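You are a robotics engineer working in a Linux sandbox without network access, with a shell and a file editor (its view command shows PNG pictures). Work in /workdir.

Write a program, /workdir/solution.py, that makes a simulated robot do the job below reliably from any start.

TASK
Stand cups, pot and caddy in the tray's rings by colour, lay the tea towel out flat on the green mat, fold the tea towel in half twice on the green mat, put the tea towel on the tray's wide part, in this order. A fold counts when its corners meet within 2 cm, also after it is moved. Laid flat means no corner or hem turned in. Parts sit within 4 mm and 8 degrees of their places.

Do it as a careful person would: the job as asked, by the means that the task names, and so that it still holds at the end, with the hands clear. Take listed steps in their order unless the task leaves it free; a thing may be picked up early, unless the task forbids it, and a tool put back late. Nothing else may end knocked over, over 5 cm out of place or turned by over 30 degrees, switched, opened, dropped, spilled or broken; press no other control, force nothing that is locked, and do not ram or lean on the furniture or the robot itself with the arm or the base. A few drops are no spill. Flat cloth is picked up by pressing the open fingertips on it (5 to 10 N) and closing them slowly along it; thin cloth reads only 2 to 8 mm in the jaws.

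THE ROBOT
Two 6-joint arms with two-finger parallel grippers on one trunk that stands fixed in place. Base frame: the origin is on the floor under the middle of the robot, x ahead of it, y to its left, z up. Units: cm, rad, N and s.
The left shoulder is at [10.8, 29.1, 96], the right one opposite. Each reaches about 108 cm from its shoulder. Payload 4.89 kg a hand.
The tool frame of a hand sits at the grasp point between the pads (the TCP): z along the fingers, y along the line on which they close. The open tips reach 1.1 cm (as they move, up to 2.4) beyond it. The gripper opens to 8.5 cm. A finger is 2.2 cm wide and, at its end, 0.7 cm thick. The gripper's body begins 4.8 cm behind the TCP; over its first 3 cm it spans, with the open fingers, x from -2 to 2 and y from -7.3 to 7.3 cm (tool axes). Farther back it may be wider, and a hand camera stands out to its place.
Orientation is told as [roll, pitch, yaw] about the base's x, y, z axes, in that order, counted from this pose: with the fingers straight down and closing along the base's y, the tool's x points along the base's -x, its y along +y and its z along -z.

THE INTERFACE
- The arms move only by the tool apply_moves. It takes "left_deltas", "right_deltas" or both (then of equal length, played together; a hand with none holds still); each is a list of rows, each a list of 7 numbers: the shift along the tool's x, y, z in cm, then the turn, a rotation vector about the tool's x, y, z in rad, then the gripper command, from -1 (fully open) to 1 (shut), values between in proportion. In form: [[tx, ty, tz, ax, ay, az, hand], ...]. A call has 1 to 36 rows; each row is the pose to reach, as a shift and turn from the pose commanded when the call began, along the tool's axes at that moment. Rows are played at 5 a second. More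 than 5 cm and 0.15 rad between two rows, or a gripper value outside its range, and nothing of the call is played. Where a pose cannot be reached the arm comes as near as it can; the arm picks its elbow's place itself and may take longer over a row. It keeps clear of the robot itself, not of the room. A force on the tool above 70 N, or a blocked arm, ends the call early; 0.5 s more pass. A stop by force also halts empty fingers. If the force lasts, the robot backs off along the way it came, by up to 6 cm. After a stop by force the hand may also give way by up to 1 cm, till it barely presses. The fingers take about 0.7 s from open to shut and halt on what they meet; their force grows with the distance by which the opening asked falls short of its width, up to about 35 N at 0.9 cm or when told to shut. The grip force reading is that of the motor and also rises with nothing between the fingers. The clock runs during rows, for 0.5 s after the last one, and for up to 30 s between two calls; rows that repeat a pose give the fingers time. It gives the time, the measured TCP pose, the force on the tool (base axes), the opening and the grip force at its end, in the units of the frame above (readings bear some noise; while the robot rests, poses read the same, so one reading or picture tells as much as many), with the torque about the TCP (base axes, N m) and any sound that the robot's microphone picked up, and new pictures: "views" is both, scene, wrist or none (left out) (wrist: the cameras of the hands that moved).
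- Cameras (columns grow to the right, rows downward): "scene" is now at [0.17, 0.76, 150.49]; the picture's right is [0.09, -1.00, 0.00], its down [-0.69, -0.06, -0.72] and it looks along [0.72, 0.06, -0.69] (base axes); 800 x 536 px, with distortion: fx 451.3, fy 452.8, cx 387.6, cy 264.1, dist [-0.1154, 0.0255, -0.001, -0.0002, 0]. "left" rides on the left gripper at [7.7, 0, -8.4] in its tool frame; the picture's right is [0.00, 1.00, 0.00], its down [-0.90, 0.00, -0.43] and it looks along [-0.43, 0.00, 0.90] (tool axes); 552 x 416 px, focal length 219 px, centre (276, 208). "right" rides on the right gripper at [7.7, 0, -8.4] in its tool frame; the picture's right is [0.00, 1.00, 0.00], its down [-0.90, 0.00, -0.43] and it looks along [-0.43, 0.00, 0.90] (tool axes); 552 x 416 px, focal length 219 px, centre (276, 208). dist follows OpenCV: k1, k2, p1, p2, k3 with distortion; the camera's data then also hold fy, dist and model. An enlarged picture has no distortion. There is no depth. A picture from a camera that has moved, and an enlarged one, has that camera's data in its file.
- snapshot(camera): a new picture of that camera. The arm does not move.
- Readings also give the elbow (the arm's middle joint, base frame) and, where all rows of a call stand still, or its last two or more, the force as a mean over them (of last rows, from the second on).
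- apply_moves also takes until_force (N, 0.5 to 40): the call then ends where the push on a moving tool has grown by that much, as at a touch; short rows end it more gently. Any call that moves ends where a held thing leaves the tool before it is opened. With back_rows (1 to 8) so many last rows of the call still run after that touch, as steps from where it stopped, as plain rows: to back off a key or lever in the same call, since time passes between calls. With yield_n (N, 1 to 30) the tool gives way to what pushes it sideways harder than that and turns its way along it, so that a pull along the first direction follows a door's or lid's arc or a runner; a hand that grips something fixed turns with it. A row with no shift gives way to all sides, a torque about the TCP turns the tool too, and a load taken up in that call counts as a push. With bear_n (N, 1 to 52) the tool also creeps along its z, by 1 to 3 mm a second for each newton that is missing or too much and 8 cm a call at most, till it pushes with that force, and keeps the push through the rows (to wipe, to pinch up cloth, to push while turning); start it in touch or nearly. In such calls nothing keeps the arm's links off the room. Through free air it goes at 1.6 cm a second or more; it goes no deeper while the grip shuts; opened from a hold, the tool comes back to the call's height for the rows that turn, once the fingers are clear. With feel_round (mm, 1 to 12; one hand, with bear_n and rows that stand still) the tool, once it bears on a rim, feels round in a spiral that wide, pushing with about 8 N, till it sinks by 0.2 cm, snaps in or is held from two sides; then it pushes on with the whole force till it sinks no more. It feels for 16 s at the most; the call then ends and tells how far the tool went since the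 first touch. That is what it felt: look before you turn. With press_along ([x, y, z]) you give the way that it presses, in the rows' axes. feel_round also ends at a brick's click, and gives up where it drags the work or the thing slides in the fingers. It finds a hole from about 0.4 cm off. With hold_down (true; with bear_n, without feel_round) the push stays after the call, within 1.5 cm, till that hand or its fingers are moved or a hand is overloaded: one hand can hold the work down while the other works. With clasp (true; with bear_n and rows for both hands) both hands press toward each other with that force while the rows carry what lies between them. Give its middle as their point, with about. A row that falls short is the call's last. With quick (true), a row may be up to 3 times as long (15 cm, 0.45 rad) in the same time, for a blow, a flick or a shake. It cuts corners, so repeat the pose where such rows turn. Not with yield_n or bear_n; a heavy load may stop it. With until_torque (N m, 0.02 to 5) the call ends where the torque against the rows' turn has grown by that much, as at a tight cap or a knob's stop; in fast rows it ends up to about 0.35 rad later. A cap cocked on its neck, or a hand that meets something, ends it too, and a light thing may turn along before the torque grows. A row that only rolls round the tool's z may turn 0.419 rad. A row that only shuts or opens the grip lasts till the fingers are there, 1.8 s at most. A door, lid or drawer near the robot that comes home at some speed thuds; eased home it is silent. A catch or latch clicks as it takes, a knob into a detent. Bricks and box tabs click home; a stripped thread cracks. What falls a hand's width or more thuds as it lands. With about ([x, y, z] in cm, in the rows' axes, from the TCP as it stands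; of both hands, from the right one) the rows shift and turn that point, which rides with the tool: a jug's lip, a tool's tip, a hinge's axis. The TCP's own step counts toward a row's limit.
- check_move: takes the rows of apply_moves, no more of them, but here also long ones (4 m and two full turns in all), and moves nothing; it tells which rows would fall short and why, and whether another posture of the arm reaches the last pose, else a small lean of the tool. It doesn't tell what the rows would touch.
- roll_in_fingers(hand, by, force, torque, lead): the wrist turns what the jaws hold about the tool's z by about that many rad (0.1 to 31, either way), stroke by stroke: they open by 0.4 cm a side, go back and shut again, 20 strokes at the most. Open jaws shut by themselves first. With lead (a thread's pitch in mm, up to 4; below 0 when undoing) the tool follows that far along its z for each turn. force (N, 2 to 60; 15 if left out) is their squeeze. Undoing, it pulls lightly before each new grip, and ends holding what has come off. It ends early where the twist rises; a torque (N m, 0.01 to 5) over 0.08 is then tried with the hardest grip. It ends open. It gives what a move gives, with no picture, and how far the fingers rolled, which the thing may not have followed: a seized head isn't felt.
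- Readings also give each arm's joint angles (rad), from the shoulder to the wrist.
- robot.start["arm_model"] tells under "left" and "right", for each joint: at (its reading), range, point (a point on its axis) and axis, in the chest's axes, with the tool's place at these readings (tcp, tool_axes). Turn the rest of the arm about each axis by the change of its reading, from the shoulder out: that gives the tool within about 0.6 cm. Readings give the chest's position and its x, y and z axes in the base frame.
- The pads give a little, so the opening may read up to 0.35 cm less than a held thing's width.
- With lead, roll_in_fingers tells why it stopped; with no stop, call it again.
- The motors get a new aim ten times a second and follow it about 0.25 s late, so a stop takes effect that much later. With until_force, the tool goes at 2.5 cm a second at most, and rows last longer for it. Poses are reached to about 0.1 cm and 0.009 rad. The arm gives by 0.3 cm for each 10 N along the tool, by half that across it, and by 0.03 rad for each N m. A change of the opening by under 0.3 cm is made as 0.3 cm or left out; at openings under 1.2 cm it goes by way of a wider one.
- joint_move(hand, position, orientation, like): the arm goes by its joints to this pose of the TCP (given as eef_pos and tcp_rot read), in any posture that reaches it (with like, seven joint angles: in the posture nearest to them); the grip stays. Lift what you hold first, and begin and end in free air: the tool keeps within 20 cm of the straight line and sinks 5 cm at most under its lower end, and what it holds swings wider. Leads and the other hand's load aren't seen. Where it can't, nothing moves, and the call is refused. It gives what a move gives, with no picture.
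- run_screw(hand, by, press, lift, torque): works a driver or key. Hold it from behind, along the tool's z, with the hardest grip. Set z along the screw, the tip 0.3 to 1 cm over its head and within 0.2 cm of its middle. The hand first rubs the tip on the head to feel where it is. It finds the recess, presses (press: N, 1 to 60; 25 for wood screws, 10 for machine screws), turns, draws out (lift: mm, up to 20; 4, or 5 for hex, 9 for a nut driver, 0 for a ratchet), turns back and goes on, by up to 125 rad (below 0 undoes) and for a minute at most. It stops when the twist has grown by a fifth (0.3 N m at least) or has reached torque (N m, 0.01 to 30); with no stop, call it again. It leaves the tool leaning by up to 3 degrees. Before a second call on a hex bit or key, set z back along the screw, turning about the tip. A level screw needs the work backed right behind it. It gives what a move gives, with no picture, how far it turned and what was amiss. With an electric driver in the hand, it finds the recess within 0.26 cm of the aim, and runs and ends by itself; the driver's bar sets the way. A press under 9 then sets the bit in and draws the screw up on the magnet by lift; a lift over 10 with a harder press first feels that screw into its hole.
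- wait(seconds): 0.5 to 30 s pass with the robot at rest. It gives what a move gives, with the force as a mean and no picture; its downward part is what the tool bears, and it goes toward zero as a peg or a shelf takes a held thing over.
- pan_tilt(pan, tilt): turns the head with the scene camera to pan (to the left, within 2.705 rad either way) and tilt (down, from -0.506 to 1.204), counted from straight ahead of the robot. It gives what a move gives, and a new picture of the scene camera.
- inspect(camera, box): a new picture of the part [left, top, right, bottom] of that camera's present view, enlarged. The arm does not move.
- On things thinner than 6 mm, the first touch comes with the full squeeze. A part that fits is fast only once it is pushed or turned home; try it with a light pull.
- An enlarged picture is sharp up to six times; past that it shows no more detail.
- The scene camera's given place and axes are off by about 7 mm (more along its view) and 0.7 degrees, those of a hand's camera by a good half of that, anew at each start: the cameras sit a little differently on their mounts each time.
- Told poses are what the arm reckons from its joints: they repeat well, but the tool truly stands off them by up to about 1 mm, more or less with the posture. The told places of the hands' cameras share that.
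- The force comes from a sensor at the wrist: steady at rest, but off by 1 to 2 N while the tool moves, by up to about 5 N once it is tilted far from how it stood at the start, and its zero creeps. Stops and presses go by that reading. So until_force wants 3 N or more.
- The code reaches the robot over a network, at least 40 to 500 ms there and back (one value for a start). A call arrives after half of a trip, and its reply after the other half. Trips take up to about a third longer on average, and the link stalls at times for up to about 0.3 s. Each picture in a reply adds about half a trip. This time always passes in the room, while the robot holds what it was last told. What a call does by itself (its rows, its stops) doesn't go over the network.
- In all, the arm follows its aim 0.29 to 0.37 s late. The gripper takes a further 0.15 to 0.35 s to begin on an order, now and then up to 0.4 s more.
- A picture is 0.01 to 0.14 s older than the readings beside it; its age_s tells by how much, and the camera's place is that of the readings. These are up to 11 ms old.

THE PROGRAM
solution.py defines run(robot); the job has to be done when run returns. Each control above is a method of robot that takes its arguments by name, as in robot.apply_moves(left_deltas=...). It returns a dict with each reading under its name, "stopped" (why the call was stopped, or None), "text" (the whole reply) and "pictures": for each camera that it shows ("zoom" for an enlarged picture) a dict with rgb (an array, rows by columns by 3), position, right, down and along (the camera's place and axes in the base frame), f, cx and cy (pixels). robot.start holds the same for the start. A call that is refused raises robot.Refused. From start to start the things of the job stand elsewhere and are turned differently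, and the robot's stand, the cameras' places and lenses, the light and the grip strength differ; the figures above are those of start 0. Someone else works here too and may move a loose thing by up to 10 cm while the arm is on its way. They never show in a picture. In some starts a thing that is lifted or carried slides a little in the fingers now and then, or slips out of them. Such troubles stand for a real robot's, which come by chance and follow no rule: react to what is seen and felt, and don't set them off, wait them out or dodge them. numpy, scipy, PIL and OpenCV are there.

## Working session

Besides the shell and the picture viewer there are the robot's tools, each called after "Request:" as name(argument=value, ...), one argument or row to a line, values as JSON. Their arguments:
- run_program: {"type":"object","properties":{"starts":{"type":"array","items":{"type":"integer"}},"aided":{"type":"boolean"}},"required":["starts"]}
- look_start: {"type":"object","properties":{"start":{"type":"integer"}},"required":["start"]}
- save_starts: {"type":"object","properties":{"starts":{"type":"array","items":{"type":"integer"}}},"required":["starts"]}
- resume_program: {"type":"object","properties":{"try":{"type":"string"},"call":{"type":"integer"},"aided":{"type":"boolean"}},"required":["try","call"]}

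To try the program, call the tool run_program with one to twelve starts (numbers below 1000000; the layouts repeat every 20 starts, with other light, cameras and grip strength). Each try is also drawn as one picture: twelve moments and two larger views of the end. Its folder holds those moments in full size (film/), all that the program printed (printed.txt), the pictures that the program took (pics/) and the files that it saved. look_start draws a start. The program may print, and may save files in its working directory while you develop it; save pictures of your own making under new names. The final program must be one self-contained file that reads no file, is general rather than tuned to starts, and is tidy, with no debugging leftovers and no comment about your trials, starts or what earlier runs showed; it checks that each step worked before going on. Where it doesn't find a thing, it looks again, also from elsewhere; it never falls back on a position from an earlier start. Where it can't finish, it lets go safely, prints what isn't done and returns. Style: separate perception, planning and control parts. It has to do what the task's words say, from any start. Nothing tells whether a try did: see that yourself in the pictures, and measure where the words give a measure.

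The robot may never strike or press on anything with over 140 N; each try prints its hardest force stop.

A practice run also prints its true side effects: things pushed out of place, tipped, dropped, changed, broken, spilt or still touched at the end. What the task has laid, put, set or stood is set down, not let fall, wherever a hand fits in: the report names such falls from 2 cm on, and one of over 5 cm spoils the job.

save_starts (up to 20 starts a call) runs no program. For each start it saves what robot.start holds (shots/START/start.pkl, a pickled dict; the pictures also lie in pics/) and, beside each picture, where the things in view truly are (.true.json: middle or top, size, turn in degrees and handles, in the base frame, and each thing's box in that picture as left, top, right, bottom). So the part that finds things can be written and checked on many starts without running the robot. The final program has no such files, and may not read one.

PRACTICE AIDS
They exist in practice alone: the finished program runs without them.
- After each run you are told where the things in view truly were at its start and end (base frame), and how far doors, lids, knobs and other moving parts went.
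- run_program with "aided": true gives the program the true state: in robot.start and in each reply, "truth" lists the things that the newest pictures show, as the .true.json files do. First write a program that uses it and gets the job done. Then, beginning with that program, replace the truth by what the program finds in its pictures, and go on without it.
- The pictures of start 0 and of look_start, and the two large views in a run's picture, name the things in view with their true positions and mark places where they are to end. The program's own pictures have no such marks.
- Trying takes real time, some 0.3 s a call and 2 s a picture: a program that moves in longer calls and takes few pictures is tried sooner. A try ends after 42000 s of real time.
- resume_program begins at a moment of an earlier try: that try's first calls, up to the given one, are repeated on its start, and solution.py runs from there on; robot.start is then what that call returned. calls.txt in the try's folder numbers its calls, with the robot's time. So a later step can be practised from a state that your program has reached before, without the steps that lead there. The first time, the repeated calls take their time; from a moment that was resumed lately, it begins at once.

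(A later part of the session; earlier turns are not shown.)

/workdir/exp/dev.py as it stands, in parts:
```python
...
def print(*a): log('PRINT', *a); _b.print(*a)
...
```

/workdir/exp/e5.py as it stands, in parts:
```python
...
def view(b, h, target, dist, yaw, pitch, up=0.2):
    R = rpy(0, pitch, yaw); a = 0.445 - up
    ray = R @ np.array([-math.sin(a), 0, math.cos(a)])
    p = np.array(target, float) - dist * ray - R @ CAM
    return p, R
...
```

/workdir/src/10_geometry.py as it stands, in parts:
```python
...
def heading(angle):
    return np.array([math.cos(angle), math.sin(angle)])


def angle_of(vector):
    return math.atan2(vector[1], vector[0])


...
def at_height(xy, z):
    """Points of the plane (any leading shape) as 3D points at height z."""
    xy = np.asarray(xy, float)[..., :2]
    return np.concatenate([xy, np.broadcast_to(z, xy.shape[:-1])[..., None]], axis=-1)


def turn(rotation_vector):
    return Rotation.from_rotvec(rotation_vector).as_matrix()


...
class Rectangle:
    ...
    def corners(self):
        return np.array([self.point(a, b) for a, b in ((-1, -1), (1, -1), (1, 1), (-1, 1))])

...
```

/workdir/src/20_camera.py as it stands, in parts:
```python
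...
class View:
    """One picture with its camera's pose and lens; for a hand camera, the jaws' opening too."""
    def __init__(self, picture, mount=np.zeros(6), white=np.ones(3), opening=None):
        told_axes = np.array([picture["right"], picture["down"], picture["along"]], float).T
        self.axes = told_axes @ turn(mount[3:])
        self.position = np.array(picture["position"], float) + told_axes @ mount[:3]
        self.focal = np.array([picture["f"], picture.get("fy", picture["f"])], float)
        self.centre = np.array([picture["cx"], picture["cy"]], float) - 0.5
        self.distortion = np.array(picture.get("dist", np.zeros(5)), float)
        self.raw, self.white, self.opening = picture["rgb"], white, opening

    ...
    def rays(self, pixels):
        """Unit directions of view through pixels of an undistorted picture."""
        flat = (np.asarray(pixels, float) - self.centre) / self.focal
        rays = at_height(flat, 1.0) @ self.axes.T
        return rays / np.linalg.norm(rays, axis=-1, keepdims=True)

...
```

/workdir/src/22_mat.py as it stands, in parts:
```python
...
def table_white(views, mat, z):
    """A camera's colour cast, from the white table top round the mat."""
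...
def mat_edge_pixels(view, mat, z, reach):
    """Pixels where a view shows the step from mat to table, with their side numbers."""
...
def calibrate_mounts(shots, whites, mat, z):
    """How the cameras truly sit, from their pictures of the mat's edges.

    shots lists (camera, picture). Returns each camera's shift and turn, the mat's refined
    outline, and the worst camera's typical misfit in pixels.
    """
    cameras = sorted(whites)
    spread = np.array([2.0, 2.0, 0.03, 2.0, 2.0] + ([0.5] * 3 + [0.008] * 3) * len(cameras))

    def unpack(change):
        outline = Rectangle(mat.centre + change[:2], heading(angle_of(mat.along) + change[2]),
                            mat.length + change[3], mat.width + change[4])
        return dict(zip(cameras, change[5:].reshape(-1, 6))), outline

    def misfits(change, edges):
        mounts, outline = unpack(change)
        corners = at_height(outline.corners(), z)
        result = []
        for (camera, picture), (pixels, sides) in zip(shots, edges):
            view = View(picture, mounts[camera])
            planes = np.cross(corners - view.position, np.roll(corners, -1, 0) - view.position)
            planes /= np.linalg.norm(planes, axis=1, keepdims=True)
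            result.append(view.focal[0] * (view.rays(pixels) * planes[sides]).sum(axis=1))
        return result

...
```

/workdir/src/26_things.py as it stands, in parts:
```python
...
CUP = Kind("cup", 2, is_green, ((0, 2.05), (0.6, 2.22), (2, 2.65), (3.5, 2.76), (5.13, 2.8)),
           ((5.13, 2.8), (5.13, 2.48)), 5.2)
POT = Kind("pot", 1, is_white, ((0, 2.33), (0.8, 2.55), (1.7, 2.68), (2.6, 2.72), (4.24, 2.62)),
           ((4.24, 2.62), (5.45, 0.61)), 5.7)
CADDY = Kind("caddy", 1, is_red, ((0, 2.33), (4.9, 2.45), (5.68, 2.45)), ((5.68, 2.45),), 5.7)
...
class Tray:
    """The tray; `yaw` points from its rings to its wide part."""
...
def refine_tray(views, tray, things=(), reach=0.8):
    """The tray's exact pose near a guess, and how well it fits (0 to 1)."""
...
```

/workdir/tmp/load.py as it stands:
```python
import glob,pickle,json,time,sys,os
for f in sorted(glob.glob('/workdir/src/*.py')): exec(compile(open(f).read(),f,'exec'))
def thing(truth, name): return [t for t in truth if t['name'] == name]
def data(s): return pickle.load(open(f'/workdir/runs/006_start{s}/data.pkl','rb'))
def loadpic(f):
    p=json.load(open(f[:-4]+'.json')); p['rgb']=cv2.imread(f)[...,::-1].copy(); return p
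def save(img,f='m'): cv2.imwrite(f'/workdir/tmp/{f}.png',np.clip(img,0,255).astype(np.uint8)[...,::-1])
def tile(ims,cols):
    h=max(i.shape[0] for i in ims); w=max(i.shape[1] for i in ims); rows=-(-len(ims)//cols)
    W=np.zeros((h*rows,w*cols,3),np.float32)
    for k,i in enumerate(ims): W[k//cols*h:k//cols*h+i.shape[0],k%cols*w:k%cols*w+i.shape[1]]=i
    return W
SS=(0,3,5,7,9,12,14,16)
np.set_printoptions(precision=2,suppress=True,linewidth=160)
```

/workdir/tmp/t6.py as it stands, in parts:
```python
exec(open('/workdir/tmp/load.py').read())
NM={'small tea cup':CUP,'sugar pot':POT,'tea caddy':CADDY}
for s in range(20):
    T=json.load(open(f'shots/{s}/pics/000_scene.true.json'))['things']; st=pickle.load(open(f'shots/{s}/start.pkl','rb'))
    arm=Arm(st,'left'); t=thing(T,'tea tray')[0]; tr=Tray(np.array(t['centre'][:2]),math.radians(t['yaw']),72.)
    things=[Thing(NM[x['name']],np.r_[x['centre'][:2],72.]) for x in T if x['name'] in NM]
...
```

```bash
cd /workdir; sed -i 's/ towel \[\[.*//' runs/007_*/log.txt; cut -c1-230 runs/007_start0/log.txt | sed -n '1,16p;38,125p'
```

```text
  1 real    9 t   2.5 n7 l [47.96, 62.0, 103.97] [-0.  0.  0.] F[0.4, -0.3, 0.5] w8.52 g0.0 r [59.97, -14.98, 107.98] [ 0.  0. -0.] F[-0.1, 0.1, -0.2] w8.52 g0.0 
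  2 pic right
  3 real   25 t   5.8 n10 l [47.97, 61.98, 103.97] [-0.  0.  0.] F[0.3, -0.3, 0.5] w8.52 g0.1 r [50.16, -50.05, 103.99] [ 0. -0. -0.] F[-0.1, 1.1, 0.7] w8.52 g0.0 
  4 pic scene
  5 real   39 t   8.5 n1 r [50.17, -50.05, 104.0] [ 0.  0. -0.] F[0.2, 1.1, 0.3] w3.0 g0.0 
  6 real   53 t  12.1 n13 r [77.13, -23.12, 82.32] [0.   0.   0.01] F[0.3, 0.2, 0.4] w3.0 g0.0 
  7 real   75 t  17.7 n36 r [77.25, -23.17, 74.35] [0.   0.   0.01] F[0.5, 0.2, 1.5] w3.0 g0.1 stopped in row 24 (right hand): the force on the tool changed by as mu
  8 real   81 t  19.0 n1 r [77.21, -23.2, 75.31] [ 0.   -0.01 -0.01] F[-0.1, 0.2, -0.3] w3.0 g0.0 
  9 real   96 t  22.5 n22 r [77.28, -23.23, 74.34] [ 0. -0. -0.] F[0.5, 0.5, 1.1] w3.0 g0.1 stopped in row 14 (right hand): the force on the tool changed by as mu
 10 real  104 t  24.9 n7 r [77.29, -23.2, 87.05] [ 0. -0. -0.] F[0.3, 0.6, -0.2] w3.0 g0.0 
 11 real  113 t  26.9 n1 r [77.29, -23.2, 87.06] [ 0. -0. -0.] F[0.0, 0.6, -0.2] w8.52 g0.1 
   > touch_table 72.03262335409717
 12 real  123 t  30.0 n11 r [50.17, -50.06, 104.03] [0.01 0.   0.01] F[0.4, 0.6, -0.4] w8.52 g0.0 
 13 pic scene
 14 real  136 t  33.5 n11 r [74.13, -15.48, 106.2] [-0.  0. -0.] F[-0.2, 0.1, 0.4] w8.52 g0.1 
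 15 pic right
   > calibrate_mounts ({'left': array([-0.27, -0.29, -0.12, -0.  ,  0.  , -0.01]), 'right': array([-0.26, -0.19,  0.23, -0.  , -0.  , -0.01]), 'scene': array([ 0.31, -0.54,  1.59, -0.  , -0.  , -0.01])}, Rectangle(centre=array([ 8
 37 real  293 t  79.8 n1 l [48.01, 62.05, 104.03] [0. 0. 0.] F[0.2, -0.6, -0.3] w8.52 g0.1 
 38 pic scene
 39 real  302 t  83.5 n12 l [83.95, 34.51, 99.87] [-0.01 -0.14 -0.5 ] F[-0.3, -0.3, -0.7] w8.52 g0.1 
 40 pic left
 41 real  310 t  87.0 n11 l [83.95, 13.1, 99.83] [-0.   -0.16  0.5 ] F[-0.3, 0.1, -0.3] w8.52 g0.1 
 42 pic left
   > refine_tray (array([94.83, 37.46]), np.float64(0.9), 'err [-0.17 -0.14] -0.1')
   > survey_tea_set [('cup', array([75.72, 15.66, 72.03]), 0.82, 'err [-0.08 -0.04  0.03] tilt 0'), ('cup', array([94.31, 15.81, 72.03]), 0.74, 'err [-0.09  0.01  0.03] tilt 0'), ('pot', array([65.93, 18.43, 72.03]), 0.49, 'err [-
   > plan_carry (np.float64(1.0928531210930732), Grasp(yaw=np.float64(2.6645352591003757e-15), lean=np.float64(0.3999999999999998), lift=0.0), Grasp(yaw=np.float64(2.6645352591003757e-15), lean=np.float64(0.3999999999999998), lift
 43 real  354 t  99.3 n8 l [84.55, 15.65, 83.36] [-0.   -0.39  0.  ] F[0.1, -0.4, -1.0] w8.52 g0.1 
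 44 real  361 t 100.8 n1 l [84.56, 15.62, 83.4] [-0.   -0.39  0.  ] F[0.2, -0.5, -1.3] w6.53 g0.1 
 45 pic left
   > refine_thing caddy [85.04 15.75 72.03] from [84.97 15.66 72.03] 0.91 err [-0.16  0.05  0.03] tilt 0
 46 real  365 t 102.5 n1 l [84.72, 15.79, 80.63] [-0.  -0.4  0. ] F[0.2, -0.6, -1.0] w6.53 g0.1 
 47 real  372 t 105.7 n11 l [84.72, 15.73, 76.18] [-0.  -0.4  0. ] F[-0.3, -0.7, -0.9] w6.53 g0.0 
 48 real  379 t 107.2 n1 l [84.72, 15.72, 76.19] [ 0.01 -0.4  -0.  ] F[0.0, -1.0, -0.8] w4.88 g21.0 
 49 real  385 t 109.4 n6 l [84.67, 15.75, 83.31] [-0.  -0.4  0. ] F[0.3, -0.6, -2.3] w4.88 g20.7 
 50 real  400 t 113.4 n15 l [104.82, 47.58, 83.39] [-0.  -0.4  0. ] F[-0.5, -1.2, -2.0] w4.88 g20.4 
 51 pic left
   > refine_thing caddy [105.16  47.54  79.17] from [105.17  47.56  79.26] 0.84 err [-0.14  0.04 -0.03] tilt 1
   > refine_tray (array([95.  , 37.44]), np.float64(0.93), 'err [-0.   -0.16] -0.1')
 52 real  408 t 116.0 n6 l [104.87, 47.55, 78.8] [ 0.01 -0.4  -0.  ] F[-0.1, -0.5, -1.6] w4.88 g20.6 
 53 pic left
   > refine_thing caddy [105.18  47.61  74.58] from [105.22  47.57  74.67] 0.77 err [-0.12  0.11 -0.02] tilt 0
   > refine_tray (array([94.99, 37.43]), np.float64(0.94), 'err [-0.01 -0.17] -0.0')
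 54 real  414 t 118.3 n4 l [104.79, 47.67, 77.85] [-0.  -0.4  0. ] F[-0.1, -1.2, -1.6] w4.88 g20.7 
 55 real  421 t 121.4 n13 l [104.82, 47.55, 76.81] [-0.  -0.4  0. ] F[0.4, -0.7, -0.2] w4.88 g20.6 stopped in row 12 (left hand): the force on the tool changed by as muc
 56 real  426 t 123.5 n1 l [104.82, 47.55, 76.81] [-0.  -0.4  0. ] F[0.3, -0.8, -0.9] w5.49 g0.0 
 57 real  430 t 125.9 n7 l [104.87, 47.55, 83.38] [-0.  -0.4  0. ] F[-0.1, -1.0, -1.8] w5.49 g0.0 
   > plan_carry (np.float64(0.9008888888888891), Grasp(yaw=np.float64(2.6645352591003757e-15), lean=np.float64(0.09999999999999976), lift=0.0), Grasp(yaw=np.float64(2.6645352591003757e-15), lean=np.float64(0.09999999999999976), li
 58 real  439 t 130.4 n13 l [65.86, 18.47, 83.22] [ 0.  -0.1  0. ] F[-0.2, -0.7, 0.0] w5.49 g0.1 
 59 real  442 t 131.9 n1 l [65.87, 18.47, 83.23] [ 0.  -0.1  0. ] F[-0.3, -0.6, -0.5] w7.09 g0.0 
 60 pic left
   > refine_thing pot [65.82 18.57 72.03] from [65.93 18.43 72.03] 0.57 err [-0.18 -0.03  0.03] tilt 0
 61 real  446 t 133.5 n1 l [65.67, 18.55, 80.5] [ 0.  -0.1  0. ] F[-0.1, -0.4, 0.0] w7.09 g0.1 
 62 real  452 t 136.9 n12 l [65.79, 18.54, 75.96] [ 0.  -0.1  0. ] F[0.0, -0.6, -0.2] w7.09 g0.1 
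 63 real  458 t 138.6 n1 l [65.79, 18.55, 75.97] [ 0.   -0.1  -0.01] F[-0.3, -0.7, 0.2] w5.36 g20.2 
 64 real  469 t 140.7 n6 l [65.66, 18.57, 83.11] [ 0.  -0.1  0. ] F[0.1, -0.5, -2.0] w5.36 g20.9 
 65 real  490 t 145.1 n17 l [98.31, 47.61, 83.4] [ 0.  -0.1  0. ] F[0.0, -0.4, -1.9] w5.28 g17.5 
 66 pic left
   > refine_thing pot [97.85 47.57 79.8 ] from [98.42 47.61 79.45] 0.5 err [-0.65 -0.03  0.9 ] tilt 0
   > refine_tray (array([95.  , 37.48]), np.float64(0.94), 'err [-0.   -0.12] -0.0')
 67 real  509 t 148.6 n6 l [98.3, 47.72, 78.67] [ 0.  -0.1  0. ] F[-0.2, -0.6, -1.4] w5.24 g20.2 
 68 pic left
   > refine_thing pot [98.26 47.7  73.92] from [98.4  47.73 74.72] 0.77 err [-0.24  0.    0.12] tilt 0
   > refine_tray (array([95.01, 37.51]), np.float64(0.97), 'err [ 0.01 -0.09] 0.0')
 69 real  524 t 150.9 n4 l [98.3, 47.63, 77.66] [ 0.   -0.09  0.  ] F[-0.1, -0.1, -1.6] w5.24 g19.8 
 70 real  536 t 152.8 n13 l [98.32, 47.64, 77.49] [ 0.  -0.1  0. ] F[-0.7, -0.2, 0.6] w5.24 g20.1 stopped in row 6 (left hand): the force on the tool changed by as much
 71 real  542 t 154.0 n1 l [98.29, 47.61, 78.02] [ 0.  -0.1  0. ] F[-0.5, -0.2, -1.9] w5.24 g20.8 
 72 pic left
   > refine_thing pot [98.31 47.6  73.22] from [98.4  47.62 74.07] 0.76 err [-0.19  0.    0.02] tilt 0
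   > refine_tray (array([95.03, 37.5 ]), np.float64(0.95), 'err [ 0.03 -0.1 ] 0.2')
 73 real  552 t 155.8 n1 l [98.27, 47.74, 77.7] [ 0.  -0.1  0. ] F[0.0, -0.4, -1.9] w5.24 g20.1 
 74 real  564 t 157.7 n13 l [98.32, 47.73, 77.46] [ 0.  -0.1  0. ] F[-0.2, -0.4, 0.0] w5.24 g20.1 stopped in row 6 (left hand): the force on the tool changed by as much
 75 real  570 t 158.9 n1 l [98.31, 47.6, 78.02] [ 0.  -0.1  0. ] F[0.0, -0.2, -1.9] w5.24 g20.4 
 76 pic left
   > refine_thing pot [98.31 47.59 73.27] from [98.41 47.6  74.07] 0.78 err [-0.19 -0.01  0.07] tilt 0
   > refine_tray (array([95.02, 37.5 ]), np.float64(0.95), 'err [ 0.02 -0.1 ] 0.1')
 77 real  580 t 160.6 n1 l [98.32, 47.74, 77.74] [ 0.  -0.1  0. ] F[-0.1, -0.1, -1.7] w5.24 g20.0 
 78 real  591 t 162.4 n14 l [98.32, 47.73, 77.47] [ 0.  -0.1  0. ] F[-0.7, 0.1, 0.3] w5.24 g20.1 stopped in row 6 (left hand): the force on the tool changed by as much
 79 real  598 t 163.6 n1 l [98.31, 47.6, 78.0] [ 0.  -0.1  0. ] F[-0.3, 0.0, -1.8] w5.24 g20.2 
 80 pic left
   > refine_thing pot [98.31 47.59 73.31] from [98.41 47.6  74.05] 0.81 err [-0.19 -0.01  0.11] tilt 0
   > refine_tray (array([95.02, 37.5 ]), np.float64(0.96), 'err [ 0.02 -0.1 ] 0.1')
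 81 real  608 t 165.3 n1 l [98.32, 47.7, 77.76] [ 0.  -0.1  0. ] F[-0.1, -0.5, -1.6] w5.24 g20.5 
 82 real  621 t 167.5 n14 l [98.32, 47.73, 77.48] [ 0.   -0.1  -0.01] F[-0.7, -0.7, 0.1] w5.24 g20.2 stopped in row 7 (left hand): the force on the tool changed by as much
 83 real  632 t 169.3 n4 l [98.27, 47.7, 83.13] [ 0.   -0.1  -0.01] F[-0.6, -0.5, -2.0] w5.24 g20.6 
 84 real  648 t 173.6 n17 l [65.79, 18.58, 83.29] [ 0.   -0.1  -0.01] F[0.0, -0.2, -1.8] w5.24 g20.6 
 85 real  673 t 179.5 n29 l [65.73, 18.58, 76.84] [ 0.  -0.1  0. ] F[-0.2, 0.1, -0.3] w5.24 g19.9 stopped in row 26 (left hand): the force on the tool changed by as muc
 86 real  681 t 181.1 n1 l [65.73, 18.58, 76.85] [ 0.  -0.1  0. ] F[-0.1, -0.1, -0.4] w6.08 g0.1 
 87 real  690 t 183.4 n7 l [65.67, 18.57, 83.43] [ 0.  -0.1  0. ] F[-0.4, -0.2, -0.8] w6.08 g0.1 
PRINT Looking again: the pot does not go into its ring.
 88 real  696 t 185.6 n6 l [65.68, 18.56, 94.02] [ 0.  -0.1  0. ] F[-0.6, -0.4, -0.8] w6.08 g0.1 
 89 real  701 t 187.3 n1 l [65.67, 18.56, 94.03] [ 0.  -0.1  0. ] F[-0.3, -0.1, -1.0] w8.48 g0.0 
 90 real  711 t 190.7 n12 l [47.91, 61.97, 103.82] [-0.   -0.01  0.  ] F[-0.7, -0.8, -0.1] w8.48 g0.0 
 91 pic scene
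 92 real  725 t 194.4 n12 l [83.33, 32.69, 99.8] [ 0.01 -0.14 -0.14] F[-0.3, 0.0, -0.6] w8.48 g0.1 
 93 pic left
 94 real  736 t 197.9 n11 l [85.14, 11.45, 100.03] [-0.01 -0.15  0.85] F[-0.5, -0.1, -0.8] w8.48 g0.2 
 95 pic left
   > refine_tray (array([94.81, 37.47]), np.float64(0.85), 'err [-0.19 -0.13] 0.1')
   > survey_tea_set [('cup', array([75.71, 15.66, 72.03]), 0.8, 'err [-0.09 -0.04  0.03] tilt 0'), ('cup', array([94.31, 15.8 , 72.03]), 0.8, 'err [-0.09 -0.    0.03] tilt 0'), ('pot', array([65.86, 18.41, 72.03]), 0.55, 'err [-0.
   > plan_carry (np.float64(0.9008888888888891), Grasp(yaw=np.float64(2.6645352591003757e-15), lean=np.float64(0.09999999999999976), lift=0.0), Grasp(yaw=np.float64(2.6645352591003757e-15), lean=np.float64(0.09999999999999976), li
 96 real  776 t 208.8 n9 l [65.76, 18.42, 83.23] [-0.  -0.1 -0. ] F[0.0, -0.1, -0.6] w8.48 g0.1 
 97 real  784 t 210.4 n1 l [65.77, 18.41, 83.23] [-0.  -0.1 -0. ] F[-0.1, -0.3, -0.2] w7.09 g0.1 
 98 pic left
   > refine_thing pot [65.79 18.52 72.03] from [65.86 18.41 72.03] 0.56 err [-0.11  0.02  0.03] tilt 0
```

```bash
cd /workdir; cut -c1-200 runs/007_start14/log.txt | sed -n '44,85p'; grep -h "END\|touch_table" runs/007*/log.txt
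```

```text
 42 pic left
   > refine_tray (array([97.29, 33.66]), np.float64(0.65), 'err [-0.11 -0.24] -0.4')
   > survey_tea_set [('cup', array([70.16,  8.51, 72.05]), 0.75, 'err [ 0.16 -0.09  0.05] tilt 0'), ('cup', array([100.51,   7.86,  72.05]), 0.65, 'err [-0.29 -0.14  0.05] tilt 0'), ('pot', array([60.
   > plan_carry (np.float64(1.5331686218341158), Grasp(yaw=np.float64(-0.47999999999999776), lean=np.float64(0.6999999999999996), lift=0.0), Grasp(yaw=np.float64(2.6645352591003757e-15), lean=np.float
 43 real  355 t  99.0 n14 l [82.8, 12.15, 83.34] [-0.   -0.7  -0.48] F[2.5, -1.2, 1.5] w8.52 g0.0 
 44 real  361 t 100.5 n1 l [82.79, 12.15, 83.34] [-0.   -0.7  -0.47] F[2.5, -1.2, 1.6] w6.53 g0.1 
 45 pic left
   > refine_thing caddy [83.42 12.06 72.05] from [83.28 11.84 72.05] 0.78 err [ 0.02 -0.04  0.05] tilt 0
 46 real  367 t 102.0 n1 l [82.91, 12.33, 80.74] [ 0.01 -0.7  -0.48] F[2.2, -1.4, 1.0] w6.53 g0.0 
 47 real  380 t 105.4 n12 l [82.92, 12.23, 76.18] [-0.   -0.7  -0.48] F[2.8, -1.4, 1.1] w6.53 g0.2 
 48 real  389 t 107.7 n1 l [82.91, 12.23, 76.19] [-0.01 -0.7  -0.48] F[2.7, -1.6, 1.1] w4.88 g28.5 
 49 real  398 t 109.8 n6 l [82.89, 12.35, 83.3] [-0.01 -0.7  -0.47] F[3.0, -1.7, 0.0] w4.88 g28.7 
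 50 real  406 t 113.0 n12 l [108.14, 24.92, 83.42] [ 0.   -0.69 -0.  ] F[1.6, -2.4, -0.6] w4.88 g29.2 
 51 pic left
   > refine_thing caddy [108.65  24.82  79.13] from [108.7   24.93  79.31] 0.86 err [ 0.05 -0.08 -0.07] tilt 1
   > refine_tray (array([97.42, 33.57]), np.float64(0.75), 'err [ 0.02 -0.33] 0.3')
 52 real  414 t 115.7 n6 l [108.33, 24.92, 78.78] [ 0.  -0.7 -0. ] F[2.4, -1.7, 0.0] w4.88 g28.7 
 53 pic left
   > refine_thing caddy [108.95  24.89  74.52] from [108.92  24.93  74.67] 0.86 err [ 0.15 -0.01  0.02] tilt 0
   > refine_tray (array([97.33, 33.47]), np.float64(0.65), 'err [-0.07 -0.43] 0.3')
 54 real  419 t 117.9 n4 l [108.31, 24.93, 77.84] [ 0.  -0.7 -0. ] F[2.7, -2.0, 0.3] w4.88 g28.9 
 55 real  424 t 120.0 n13 l [108.31, 24.84, 77.48] [ 0.  -0.7 -0. ] F[2.2, -1.9, 1.3] w4.88 g28.9 stopped in row 7 (left hand): the force on the tool changed by as much
 56 real  428 t 121.1 n1 l [108.26, 24.85, 78.18] [ 0.   -0.69  0.01] F[2.0, -2.1, -0.9] w4.88 g29.1 
 57 pic left
   > refine_thing caddy [108.88  24.71  73.99] from [108.81  24.86  74.06] 0.86 err [ 0.18 -0.09 -0.01] tilt 1
   > refine_tray (array([97.27, 33.24]), np.float64(0.65), 'err [-0.13 -0.66] 1.3')
 58 real  433 t 122.9 n1 l [108.38, 24.81, 77.92] [ 0.  -0.7 -0. ] F[2.1, -2.2, -0.2] w4.88 g29.0 
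 59 real  438 t 125.2 n14 l [108.37, 24.83, 77.51] [ 0.  -0.7 -0. ] F[2.0, -1.9, 1.8] w4.88 g29.1 stopped in row 8 (left hand): the force on the tool changed by as much
 60 real  441 t 126.3 n1 l [108.37, 24.84, 78.22] [ 0.   -0.69 -0.  ] F[2.6, -2.2, -0.4] w4.88 g28.9 
 61 pic left
   > refine_thing caddy [108.99  24.69  73.95] from [108.93  24.85  74.11] 0.86 err [ 0.19 -0.11 -0.05] tilt 1
   > refine_tray (array([97.27, 33.36]), np.float64(0.7), 'err [-0.13 -0.54] 0.4')
 62 real  446 t 128.0 n1 l [108.29, 24.74, 77.94] [ 0.  -0.7 -0. ] F[2.6, -2.1, -0.3] w4.88 g28.8 
 63 real  453 t 130.2 n14 l [108.18, 24.72, 77.5] [ 0.  -0.7 -0. ] F[1.8, -2.2, 1.5] w4.88 g28.6 stopped in row 8 (left hand): the force on the tool changed by as much
 64 real  458 t 131.3 n1 l [108.28, 24.72, 78.21] [ 0.  -0.7 -0. ] F[2.6, -2.0, -0.8] w4.88 g28.7 
 65 pic left
   > refine_thing caddy [109.13  24.56  73.79] from [108.87  24.73  74.1 ] 0.8 err [ 0.33 -0.14 -0.21] tilt 0
   > refine_tray (array([97.28, 33.35]), np.float64(0.65), 'err [-0.12 -0.55] 0.4')
 66 real  467 t 133.0 n1 l [108.23, 24.71, 77.82] [-0.01 -0.69  0.01] F[1.7, -2.2, -0.5] w4.88 g28.6 
 67 real  478 t 135.2 n13 l [108.24, 24.78, 77.5] [-0.01 -0.7   0.01] F[2.5, -2.1, 1.3] w4.88 g29.3 stopped in row 7 (left hand): the force on the tool changed by as much
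 68 real  488 t 136.8 n4 l [108.25, 24.69, 83.31] [ 0.   -0.7   0.01] F[2.3, -2.3, -0.7] w4.88 g29.4 
 69 real  503 t 140.1 n12 l [82.92, 12.38, 83.5] [-0.01 -0.7  -0.48] F[2.9, -1.2, 0.3] w4.88 g29.1 
   > touch_table 72.03262335409717
END real 1302
   > touch_table 72.05170486136072
   > touch_table 72.04110486136072
END real 941
   > touch_table 72.02530570613699
END real 786
```

```bash
cd /workdir; ls runs/007_start14/pics | sed -n 30,60p | tr '\n' ' '; grep calibrate_mounts runs/007_start14/log.txt; sed -n 50,58p runs/007_start14/calls.txt
```

```text
041_left.png 043_left.json 043_left.png 046_zoom.json 046_zoom.png 048_zoom.json 048_zoom.png 051_left.json 051_left.png 053_left.json 053_left.png 057_left.json 057_left.png 065_left.json 065_left.png 067_left.json 067_left.png 072_left.json 072_left.png 076_left.json 076_left.png 081_left.json 081_left.png 095_zoom.json 095_zoom.png 097_left.json 097_left.png 099_left.json 099_left.png 103_left.json 103_left.png    > calibrate_mounts ({'left': array([-0.47,  0.03,  0.34,  0.01,  0.  ,  0.01]), 'right': array([ 0.27,  0.16,  0.57,  0.  ,  0.  , -0.01]), 'scene': array([ 0.3 , -0.53,  0.83, -0.01, -0.02,  0.  ])}, Rectangle(centre=array([ 83.87, -20.18]), along=array([0., 1.]), length=np.float64(53.39654989833698), width=np.float64(51.42064220360552)), np.float64(0.10940645060503347))
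50 113.0 s apply_moves
51 113.3 s snapshot
52 115.7 s apply_moves
53 115.9 s snapshot
54 117.9 s apply_moves
55 120.0 s apply_moves
56 121.1 s apply_moves
57 121.5 s snapshot
58 122.9 s apply_moves
```

```bash
cd /workdir; ls runs/007_start14/pics/*.png | xargs -n1 basename | head -24 | tr '\n' ' '; cat runs/007_start14/pics/041_left.json | head -c 600; grep calibrate_mounts runs/007_start*/log.txt | sed 's/.*centre=//'
```

```text
000_left.png 000_right.png 000_scene.png 002_right.png 005_scene.png 017_scene.png 019_right.png 022_right.png 024_right.png 027_right.png 029_right.png 033_left.png 036_left.png 038_left.png 041_left.png 043_left.png 046_zoom.png 048_zoom.png 051_left.png 053_left.png 057_left.png 065_left.png 067_left.png 072_left.png {"position": [71.82, 3.08, 109.65], "right": [0.9314, 0.364, -0.0023], "down": [0.3436, -0.8769, 0.3362], "along": [0.1203, -0.3139, -0.9418], "f": 218.7, "cx": 276.0, "cy": 208.0, "age_s": 0.037}array([ 89.01, -15.16]), along=array([-0.01,  1.  ]), length=np.float64(53.86467824236395), width=np.float64(51.83103059206416)), np.float64(0.12547377950118482))
array([ 83.87, -20.18]), along=array([0., 1.]), length=np.float64(53.39654989833698), width=np.float64(51.42064220360552)), np.float64(0.10940645060503347))
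array([ 84.04, -15.13]), along=array([-0.,  1.]), length=np.float64(53.95635827518466), width=np.float64(51.95221142215612)), np.float64(0.10352474674288027))
array([ 79.05, -15.13]), along=array([0., 1.]), length=np.float64(53.89813501818227), width=np.float64(51.91653566148893)), np.float64(0.07549785407046813))xargs: basename: terminated by signal 13
```

```bash
cd /workdir; cat > tmp/t7.py <<'E'
exec(open('/workdir/tmp/load.py').read())
R='runs/007_start14/pics/'
m=np.array([-0.47,0.03,0.34,0.01,0.,0.01])
ims=[]
for n in ('033','051','065','067'):
    p=loadpic(R+n+'_left.png'); v=View(p,m); im=cv2.resize(p['rgb'],None,fx=1.8,fy=1.8,interpolation=cv2.INTER_CUBIC)
    ims.append(im)
save(tile(ims,2))
E
python3 tmp/t7.py
```

```text
(no output)
```

View /workdir/tmp/m.png

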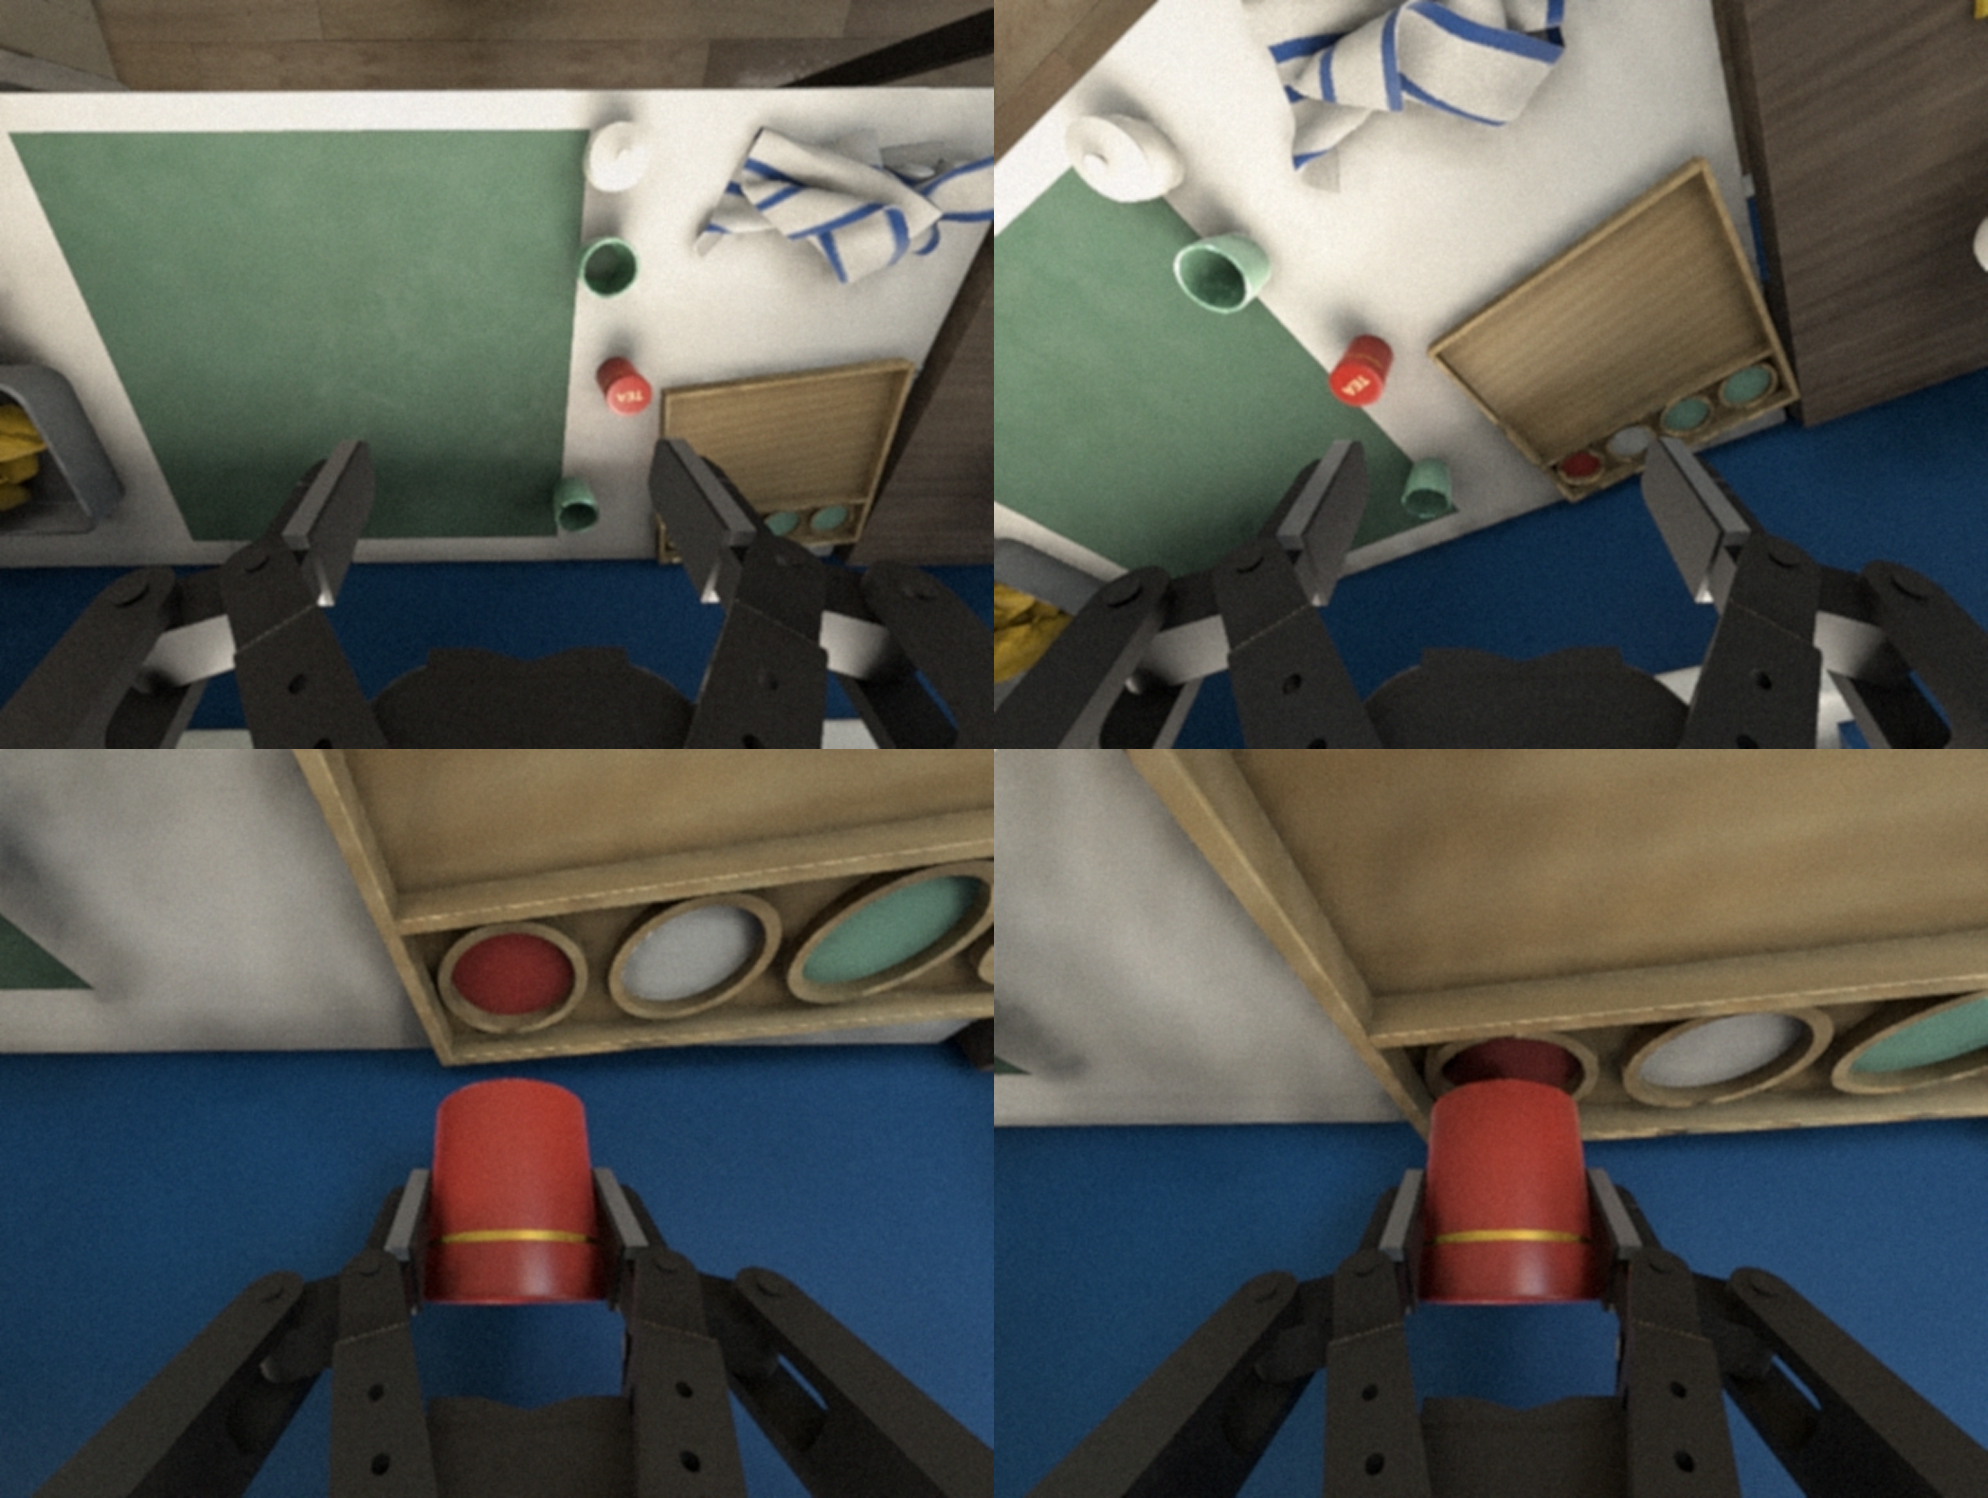

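```bash
cd /workdir; python3 - <<'E'
p='/workdir/src/22_mat.py'; s=open(p).read()
s=s.replace('''    shots lists (camera, picture). Returns each camera's shift and turn, the mat's refined
    outline, and the worst camera's typical misfit in pixels.
    """
    cameras = sorted(whites)
    spread = np.array([2.0, 2.0, 0.03, 2.0, 2.0] + ([0.5] * 3 + [0.008] * 3) * len(cameras))
''','''    shots lists (camera, picture). Returns each camera's shift and turn, the mat's refined
    outline, and the worst camera's typical misfit in pixels. Blur makes the bright table
    spill over the mat's edge; by how many pixels is fitted for each camera as well.
    """
    cameras = sorted(whites)
    spread = np.array([2.0, 2.0, 0.03, 2.0, 2.0] + ([0.5] * 3 + [0.008] * 3 + [0.5]) * len(cameras))
''')
s=s.replace("change[5:].reshape(-1, 6)","change[5:].reshape(-1, 7)")
s=s.replace('''            result.append(view.focal[0] * (view.rays(pixels) * planes[sides]).sum(axis=1))
''','''            lines = planes @ view.axes
            lines /= np.linalg.norm(lines[:, :2], axis=1, keepdims=True)
            off_line = (at_height(pixels - view.centre, view.focal[0]) * lines[sides]).sum(axis=1)
            result.append(off_line - mounts[camera][6])
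''').replace('''            planes /= np.linalg.norm(planes, axis=1, keepdims=True)
''','')
open(p,'w').write(s)
p='/workdir/src/20_camera.py'; s=open(p).read()
s=s.replace("turn(mount[3:])","turn(mount[3:6])")
open(p,'w').write(s)
E
cat > tmp/t8.py <<'E'
exec(open('/workdir/tmp/load.py').read())
M={}
for s in (0,2,3,14):
    R=f'runs/007_start{s}/pics/'; fs=sorted(glob.glob(R+'*.png'))[3:]
    T=json.load(open(f'shots/{s}/pics/000_scene.true.json'))['things']; mt=thing(T,'green mat')[0]['top']
    mat=Rectangle(np.array(mt[:2])+.3,np.array([0,1.]),54,52)
    shots=[('right',loadpic(f)) for f in fs[3:8]]+[('left',loadpic(f)) for f in fs[8:13]]+[('scene',loadpic(fs[13]))]
    wh={c:table_white([View(p,opening=8.5 if c!='scene' else None) for n,p in shots if n==c],mat,72) for c in ('left','right','scene')}
    mo,m2,w=calibrate_mounts(shots,wh,mat,72.04); M[s]=(mo,wh,m2.__dict__)
    print(s,m2.centre-mt[:2],round(m2.length,2),round(m2.width,2),round(w,2),*[f"{c[0]} {m[:3]} {np.degrees(m[3:6])} {m[6]:.2f}" for c,m in mo.items()])
pickle.dump(M,open('tmp/m7.pkl','wb'))
E
python3 tmp/t8.py
```

```text
0 [-0.02  0.04] 53.8 51.75 0.17 l [-0.28 -0.24 -0.14] [ 0.02  0.19 -0.35] 0.17 r [-0.24 -0.21  0.31] [-0.15 -0.13 -0.56] -0.16 s [ 0.28 -0.52  1.62] [-0.18 -0.14 -0.35] 0.28
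2 [0.02 0.07] 53.82 51.8 0.13 l [ 0.02 -0.01 -0.86] [-0.42 -0.   -0.37] 0.38 r [-0.1  -0.37 -0.35] [ 0.14 -0.14 -0.59] 0.13 s [ 0.07 -0.58  0.11] [-0.36 -0.81 -0.57] 0.03
3 [0.06 0.06] 54.02 52.02 0.11 l [-0.08  0.21 -0.47] [0.11 0.1  0.11] -0.27 r [0.1  0.19 0.2 ] [ 0.15  0.   -0.32] -0.17 s [0.79 0.27 0.13] [-0.28  0.23  0.1 ] 0.04
14 [-0.14  0.03] 53.19 51.18 0.14 l [-0.47 -0.03  0.43] [0.29 0.13 0.42] 0.40 r [0.25 0.12 0.57] [-0.08  0.17 -0.43] 0.70 s [ 0.3  -0.51  1.03] [-0.28 -1.04  0.15] 0.69
```

```bash
cd /workdir; cat > tmp/t9.py <<'E'
exec(open('/workdir/tmp/load.py').read())
import re
src=open('src/22_mat.py').read()
NM={'small tea cup':CUP,'sugar pot':POT,'tea caddy':CADDY}
for name,rep in (('free nobias',("[2.0, 2.0, 0.03, 2.0, 2.0]","[0.0001]")),('fixed nobias',("[2.0, 2.0, 0.03, 1e-4,1e-4]","[0.0001]")),('fixed bias',("[2.0, 2.0, 0.03, 1e-4, 1e-4]","[0.5]"))):
  exec(src.replace("[2.0, 2.0, 0.03, 2.0, 2.0]",rep[0]).replace("+ [0.5])","+ "+rep[1]+")"))
  print(name)
  for s in (0,2,3,14):
    R=f'runs/007_start{s}/pics/'; fs=sorted(glob.glob(R+'*.png'))[3:]
    T=json.load(open(f'shots/{s}/pics/000_scene.true.json'))['things']; mt=thing(T,'green mat')[0]['top']
    mat=Rectangle(np.array(mt[:2])+.3,np.array([0,1.]),54,52)
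    shots=[('right',loadpic(f)) for f in fs[3:8]]+[('left',loadpic(f)) for f in fs[8:13]]+[('scene',loadpic(fs[13]))]
    wh={c:table_white([View(p,opening=8.5 if c!='scene' else None) for n,p in shots if n==c],mat,72) for c in ('left','right','scene')}
    mo,m2,w=calibrate_mounts(shots,wh,mat,72.04); m=mo['left']
    t=thing(T,'tea tray')[0]; tr=Tray(np.array(t['centre'][:2]),math.radians(t['yaw']),72.04)
    e=[]
    for f in fs[15:17]+fs[18:20]:
        v=View(loadpic(f),m,wh['left'],8.5 if f in fs[15:17] else 5.); r,fit=refine_tray([v],tr,reach=0.3); e.append(np.r_[r.centre-tr.centre,math.degrees(r.yaw-tr.yaw)])
    print(s,m2.centre-mt[:2],round(m2.length,2),round(w,2),f"{m[:3]} {np.degrees(m[3:6])} {m[6]:.2f}",*e)
E
python3 tmp/t9.py
```

```text
free nobias
0 [-0.01  0.04] 53.84 0.18 [-0.27 -0.25 -0.11] [ 0.02  0.19 -0.36] 0.00 [-0.09 -0.15 -0.05] [-0.12 -0.03 -0.18] [ 0.02 -0.16 -0.06] [ 0.01 -0.17 -0.04]
2 [0.03 0.07] 53.95 0.14 [ 0.02 -0.   -0.85] [-0.38  0.   -0.38] 0.00 [-0.06  0.08  0.02] [-0.06  0.12  0.06] [-0.07  0.04 -0.02] [-0.07  0.06  0.  ]
3 [0.05 0.06] 53.93 0.11 [-0.09  0.19 -0.48] [0.06 0.1  0.11] -0.00 [0.   0.08 0.11] [0.03 0.07 0.16] [-0.07  0.1   0.1 ] [-0.07  0.1   0.08]
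14 [-0.13  0.03] 53.39 0.15 [-0.47  0.    0.36] [0.34 0.15 0.45] 0.00 [ 0.01 -0.27  0.16] [-0.12 -0.16 -0.21] [-0.01 -0.28  0.29] [-0.08 -0.43  0.19]
fixed nobias
0 [0.04 0.02] 54.0 0.2 [-0.29 -0.19 -0.26] [ 0.06  0.23 -0.38] -0.00 [-0.11 -0.06 -0.06] [-0.17  0.05 -0.12] [ 0.04 -0.2   0.24] [-0.07 -0.15 -0.3 ]
2 [0.05 0.06] 54.0 0.16 [ 0.01  0.02 -0.91] [-0.37  0.02 -0.38] 0.00 [-0.05  0.1   0.06] [-0.07  0.14  0.09] [-0.05  0.08  0.  ] [-0.04  0.09 -0.03]
3 [0.06 0.04] 54.0 0.11 [-0.07  0.2  -0.53] [0.06 0.09 0.1 ] -0.00 [0.01 0.09 0.09] [0.02 0.1  0.18] [-0.08  0.12  0.06] [-0.07  0.13 -0.01]
14 [-0.02 -0.01] 54.0 0.33 [-0.44  0.23 -0.12] [0.51 0.25 0.44] -0.00 [0.09 0.09 0.09] [-0.05 -0.55  0.05] [-0.05 -0.03  0.21] [ 0.05 -0.06  0.49]
fixed bias
0 [0.01 0.03] 54.0 0.18 [-0.28 -0.2  -0.23] [ 0.07  0.22 -0.33] -0.14 [-0.1  -0.07 -0.1 ] [-0.16  0.02 -0.18] [ 0.01 -0.18  0.11] [ 0.   -0.17  0.08]
2 [0.04 0.06] 54.0 0.14 [ 0.01  0.02 -0.93] [-0.37  0.02 -0.37] 0.07 [-0.05  0.11  0.06] [-0.07  0.15  0.07] [-0.05  0.1  -0.  ] [-0.04  0.11 -0.06]
3 [0.05 0.06] 54.0 0.11 [-0.08  0.21 -0.47] [0.1  0.1  0.11] -0.24 [0.01 0.08 0.09] [0.02 0.05 0.11] [-0.05  0.1   0.09] [-0.06  0.1   0.11]
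14 [-0.03  0.02] 54.0 0.28 [-0.41  0.09  0.21] [0.47 0.15 0.43] -1.03 [ 0.03 -0.11  0.09] [-0.17 -0.07 -0.2 ] [-0.01 -0.14  0.13] [-0.04 -0.14  0.03]
```

```bash
cd /workdir; cat > tmp/t10.py <<'E'
exec(open('/workdir/tmp/load.py').read())
M=pickle.load(open('tmp/m7.pkl','rb'))
for s in (14,0):
    R=f'runs/007_start{s}/pics/'; fs=sorted(glob.glob(R+'*.png'))[3:]
    T=json.load(open(f'shots/{s}/pics/000_scene.true.json'))['things']; print(thing(T,'green mat'))
    mo,wh,mat=M[s]; mat=Rectangle(**mat)
    for h,ff in (('right',fs[3:8]),('left',fs[8:13])):
        pics=[loadpic(f) for f in ff]
        edges=[mat_edge_pixels(View(p,mo[h],wh[h],8.5),mat,72.04,0.8) for p in pics]
        def mis(c,use):
            c=c*use
            o=Rectangle(mat.centre+c[7:9],heading(angle_of(mat.along)+c[9]),54+c[10],52+c[11])
            C=at_height(o.corners(),72.04+c[14]); r=[]
            for p,(px,sd) in zip(pics,edges):
                v=View(dict(p,rgb=p['rgb'][:1,:1],f=p['f']*(1+c[12])),c[:6])
                pl=np.cross(C-v.position,np.roll(C,-1,0)-v.position)@v.axes; pl/=np.linalg.norm(pl[:,:2],axis=1,keepdims=True)
                q=(px-v.centre); q=q*(1+c[13]*(q**2).sum(1,keepdims=True)/219**2)
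                r.append((at_height(q,v.focal[0])*pl[sd]).sum(1)-c[6])
            return np.concatenate(r)
        for nm,idx in (('size',[10,11]),('bias',[6]),('foc',[12]),('k1',[13]),('z',[14]),('bias+foc',[6,12]),('all',[6,10,11,12,13])):
            use=np.zeros(15); use[[0,1,2,3,4,5,7,8,9]+idx]=1
            r=optimize.least_squares(mis,np.r_[mo[h][:6],np.zeros(9)],args=(use,),loss='soft_l1',f_scale=.3)
            print(s,h,nm,r.x[:3],np.degrees(r.x[3:6]),np.round(r.x[idx]*np.where(np.isin(idx,[12,13]),100,1),2),round(np.median(np.abs(r.fun)),3))
E
python3 tmp/t10.py
```

```text
[{'name': 'green mat', 'top': [84.0, -20.2, 72.0], 'size': [54.0, 52.0], 'yaw': -90.0}]
14 right size [0.28 0.2  0.31] [-0.    0.13 -0.32] [-0.18 -0.18] 0.096
14 right bias [0.28 0.22 0.19] [-0.01  0.11 -0.27] [0.] 0.103
14 right foc [0.28 0.22 0.2 ] [-0.01  0.11 -0.27] [-0.03] 0.102
14 right k1 [0.28 0.22 0.2 ] [-0.01  0.11 -0.27] [0.02] 0.105
14 right z [0.25 0.27 0.11] [ 0.01  0.12 -0.24] [0.09] 0.081
14 right bias+foc [0.28 0.23 0.22] [-0.01  0.11 -0.25] [ 0.14 -0.18] 0.106
14 right all [0.26 0.17 0.47] [-0.06  0.13 -0.31] [ 0.59 -0.53 -0.53 -0.13  0.03] 0.088
14 left size [-0.46  0.08  0.08] [0.36 0.1  0.45] [-0.12 -0.19] 0.081
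14 left bias [-0.5   0.11 -0.02] [0.4  0.15 0.45] [-0.12] 0.096
14 left foc [-0.51  0.12 -0.06] [0.39 0.17 0.41] [0.02] 0.1
14 left k1 [-0.5   0.13 -0.06] [0.4  0.16 0.41] [-0.05] 0.1
14 left z [-0.51  0.14 -0.07] [0.4  0.18 0.39] [0.03] 0.094
14 left bias+foc [-0.47  0.07 -0.19] [0.4  0.09 0.56] [-0.86  0.96] 0.081
14 left all [-0.46  0.06 -0.15] [0.4  0.08 0.54] [-0.78 -0.1  -0.11  0.97 -0.08] 0.074
[{'name': 'green mat', 'top': [89.0, -15.2, 72.0], 'size': [54.0, 52.0], 'yaw': -90.0}]
0 right size [-0.21 -0.15  0.25] [-0.13 -0.24 -0.3 ] [-0.19 -0.2 ] 0.114
0 right bias [-0.21 -0.14  0.14] [-0.14 -0.25 -0.26] [-0.07] 0.134
0 right foc [-0.21 -0.13  0.18] [-0.13 -0.25 -0.25] [-0.14] 0.132
0 right k1 [-0.22 -0.14  0.09] [-0.13 -0.25 -0.25] [-0.11] 0.13
0 right z [-0.24 -0.09  0.06] [-0.13 -0.24 -0.23] [0.08] 0.106
0 right bias+foc [-0.22 -0.12  0.2 ] [-0.14 -0.25 -0.24] [ 0.17 -0.32] 0.13
0 right all [-0.22 -0.15  0.33] [-0.15 -0.24 -0.27] [ 0.49 -0.34 -0.36 -0.3  -0.08] 0.1
0 left size [-0.23 -0.29  0.02] [ 0.04  0.12 -0.2 ] [-0.36 -0.46] 0.072
0 left bias [-0.27 -0.21 -0.22] [ 0.11  0.16 -0.15] [-0.28] 0.074
0 left foc [-0.28 -0.19 -0.22] [ 0.1   0.19 -0.2 ] [-0.2] 0.088
0 left k1 [-0.27 -0.18 -0.33] [ 0.12  0.18 -0.24] [-0.13] 0.093
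0 left z [-0.29 -0.18 -0.31] [ 0.1   0.2  -0.24] [0.02] 0.095
0 left bias+foc [-0.25 -0.23 -0.35] [ 0.11  0.12 -0.08] [-0.75  0.65] 0.07
0 left all [-0.23 -0.28 -0.14] [ 0.08  0.1  -0.16] [-0.42 -0.34 -0.39  0.55 -0.11] 0.063
```

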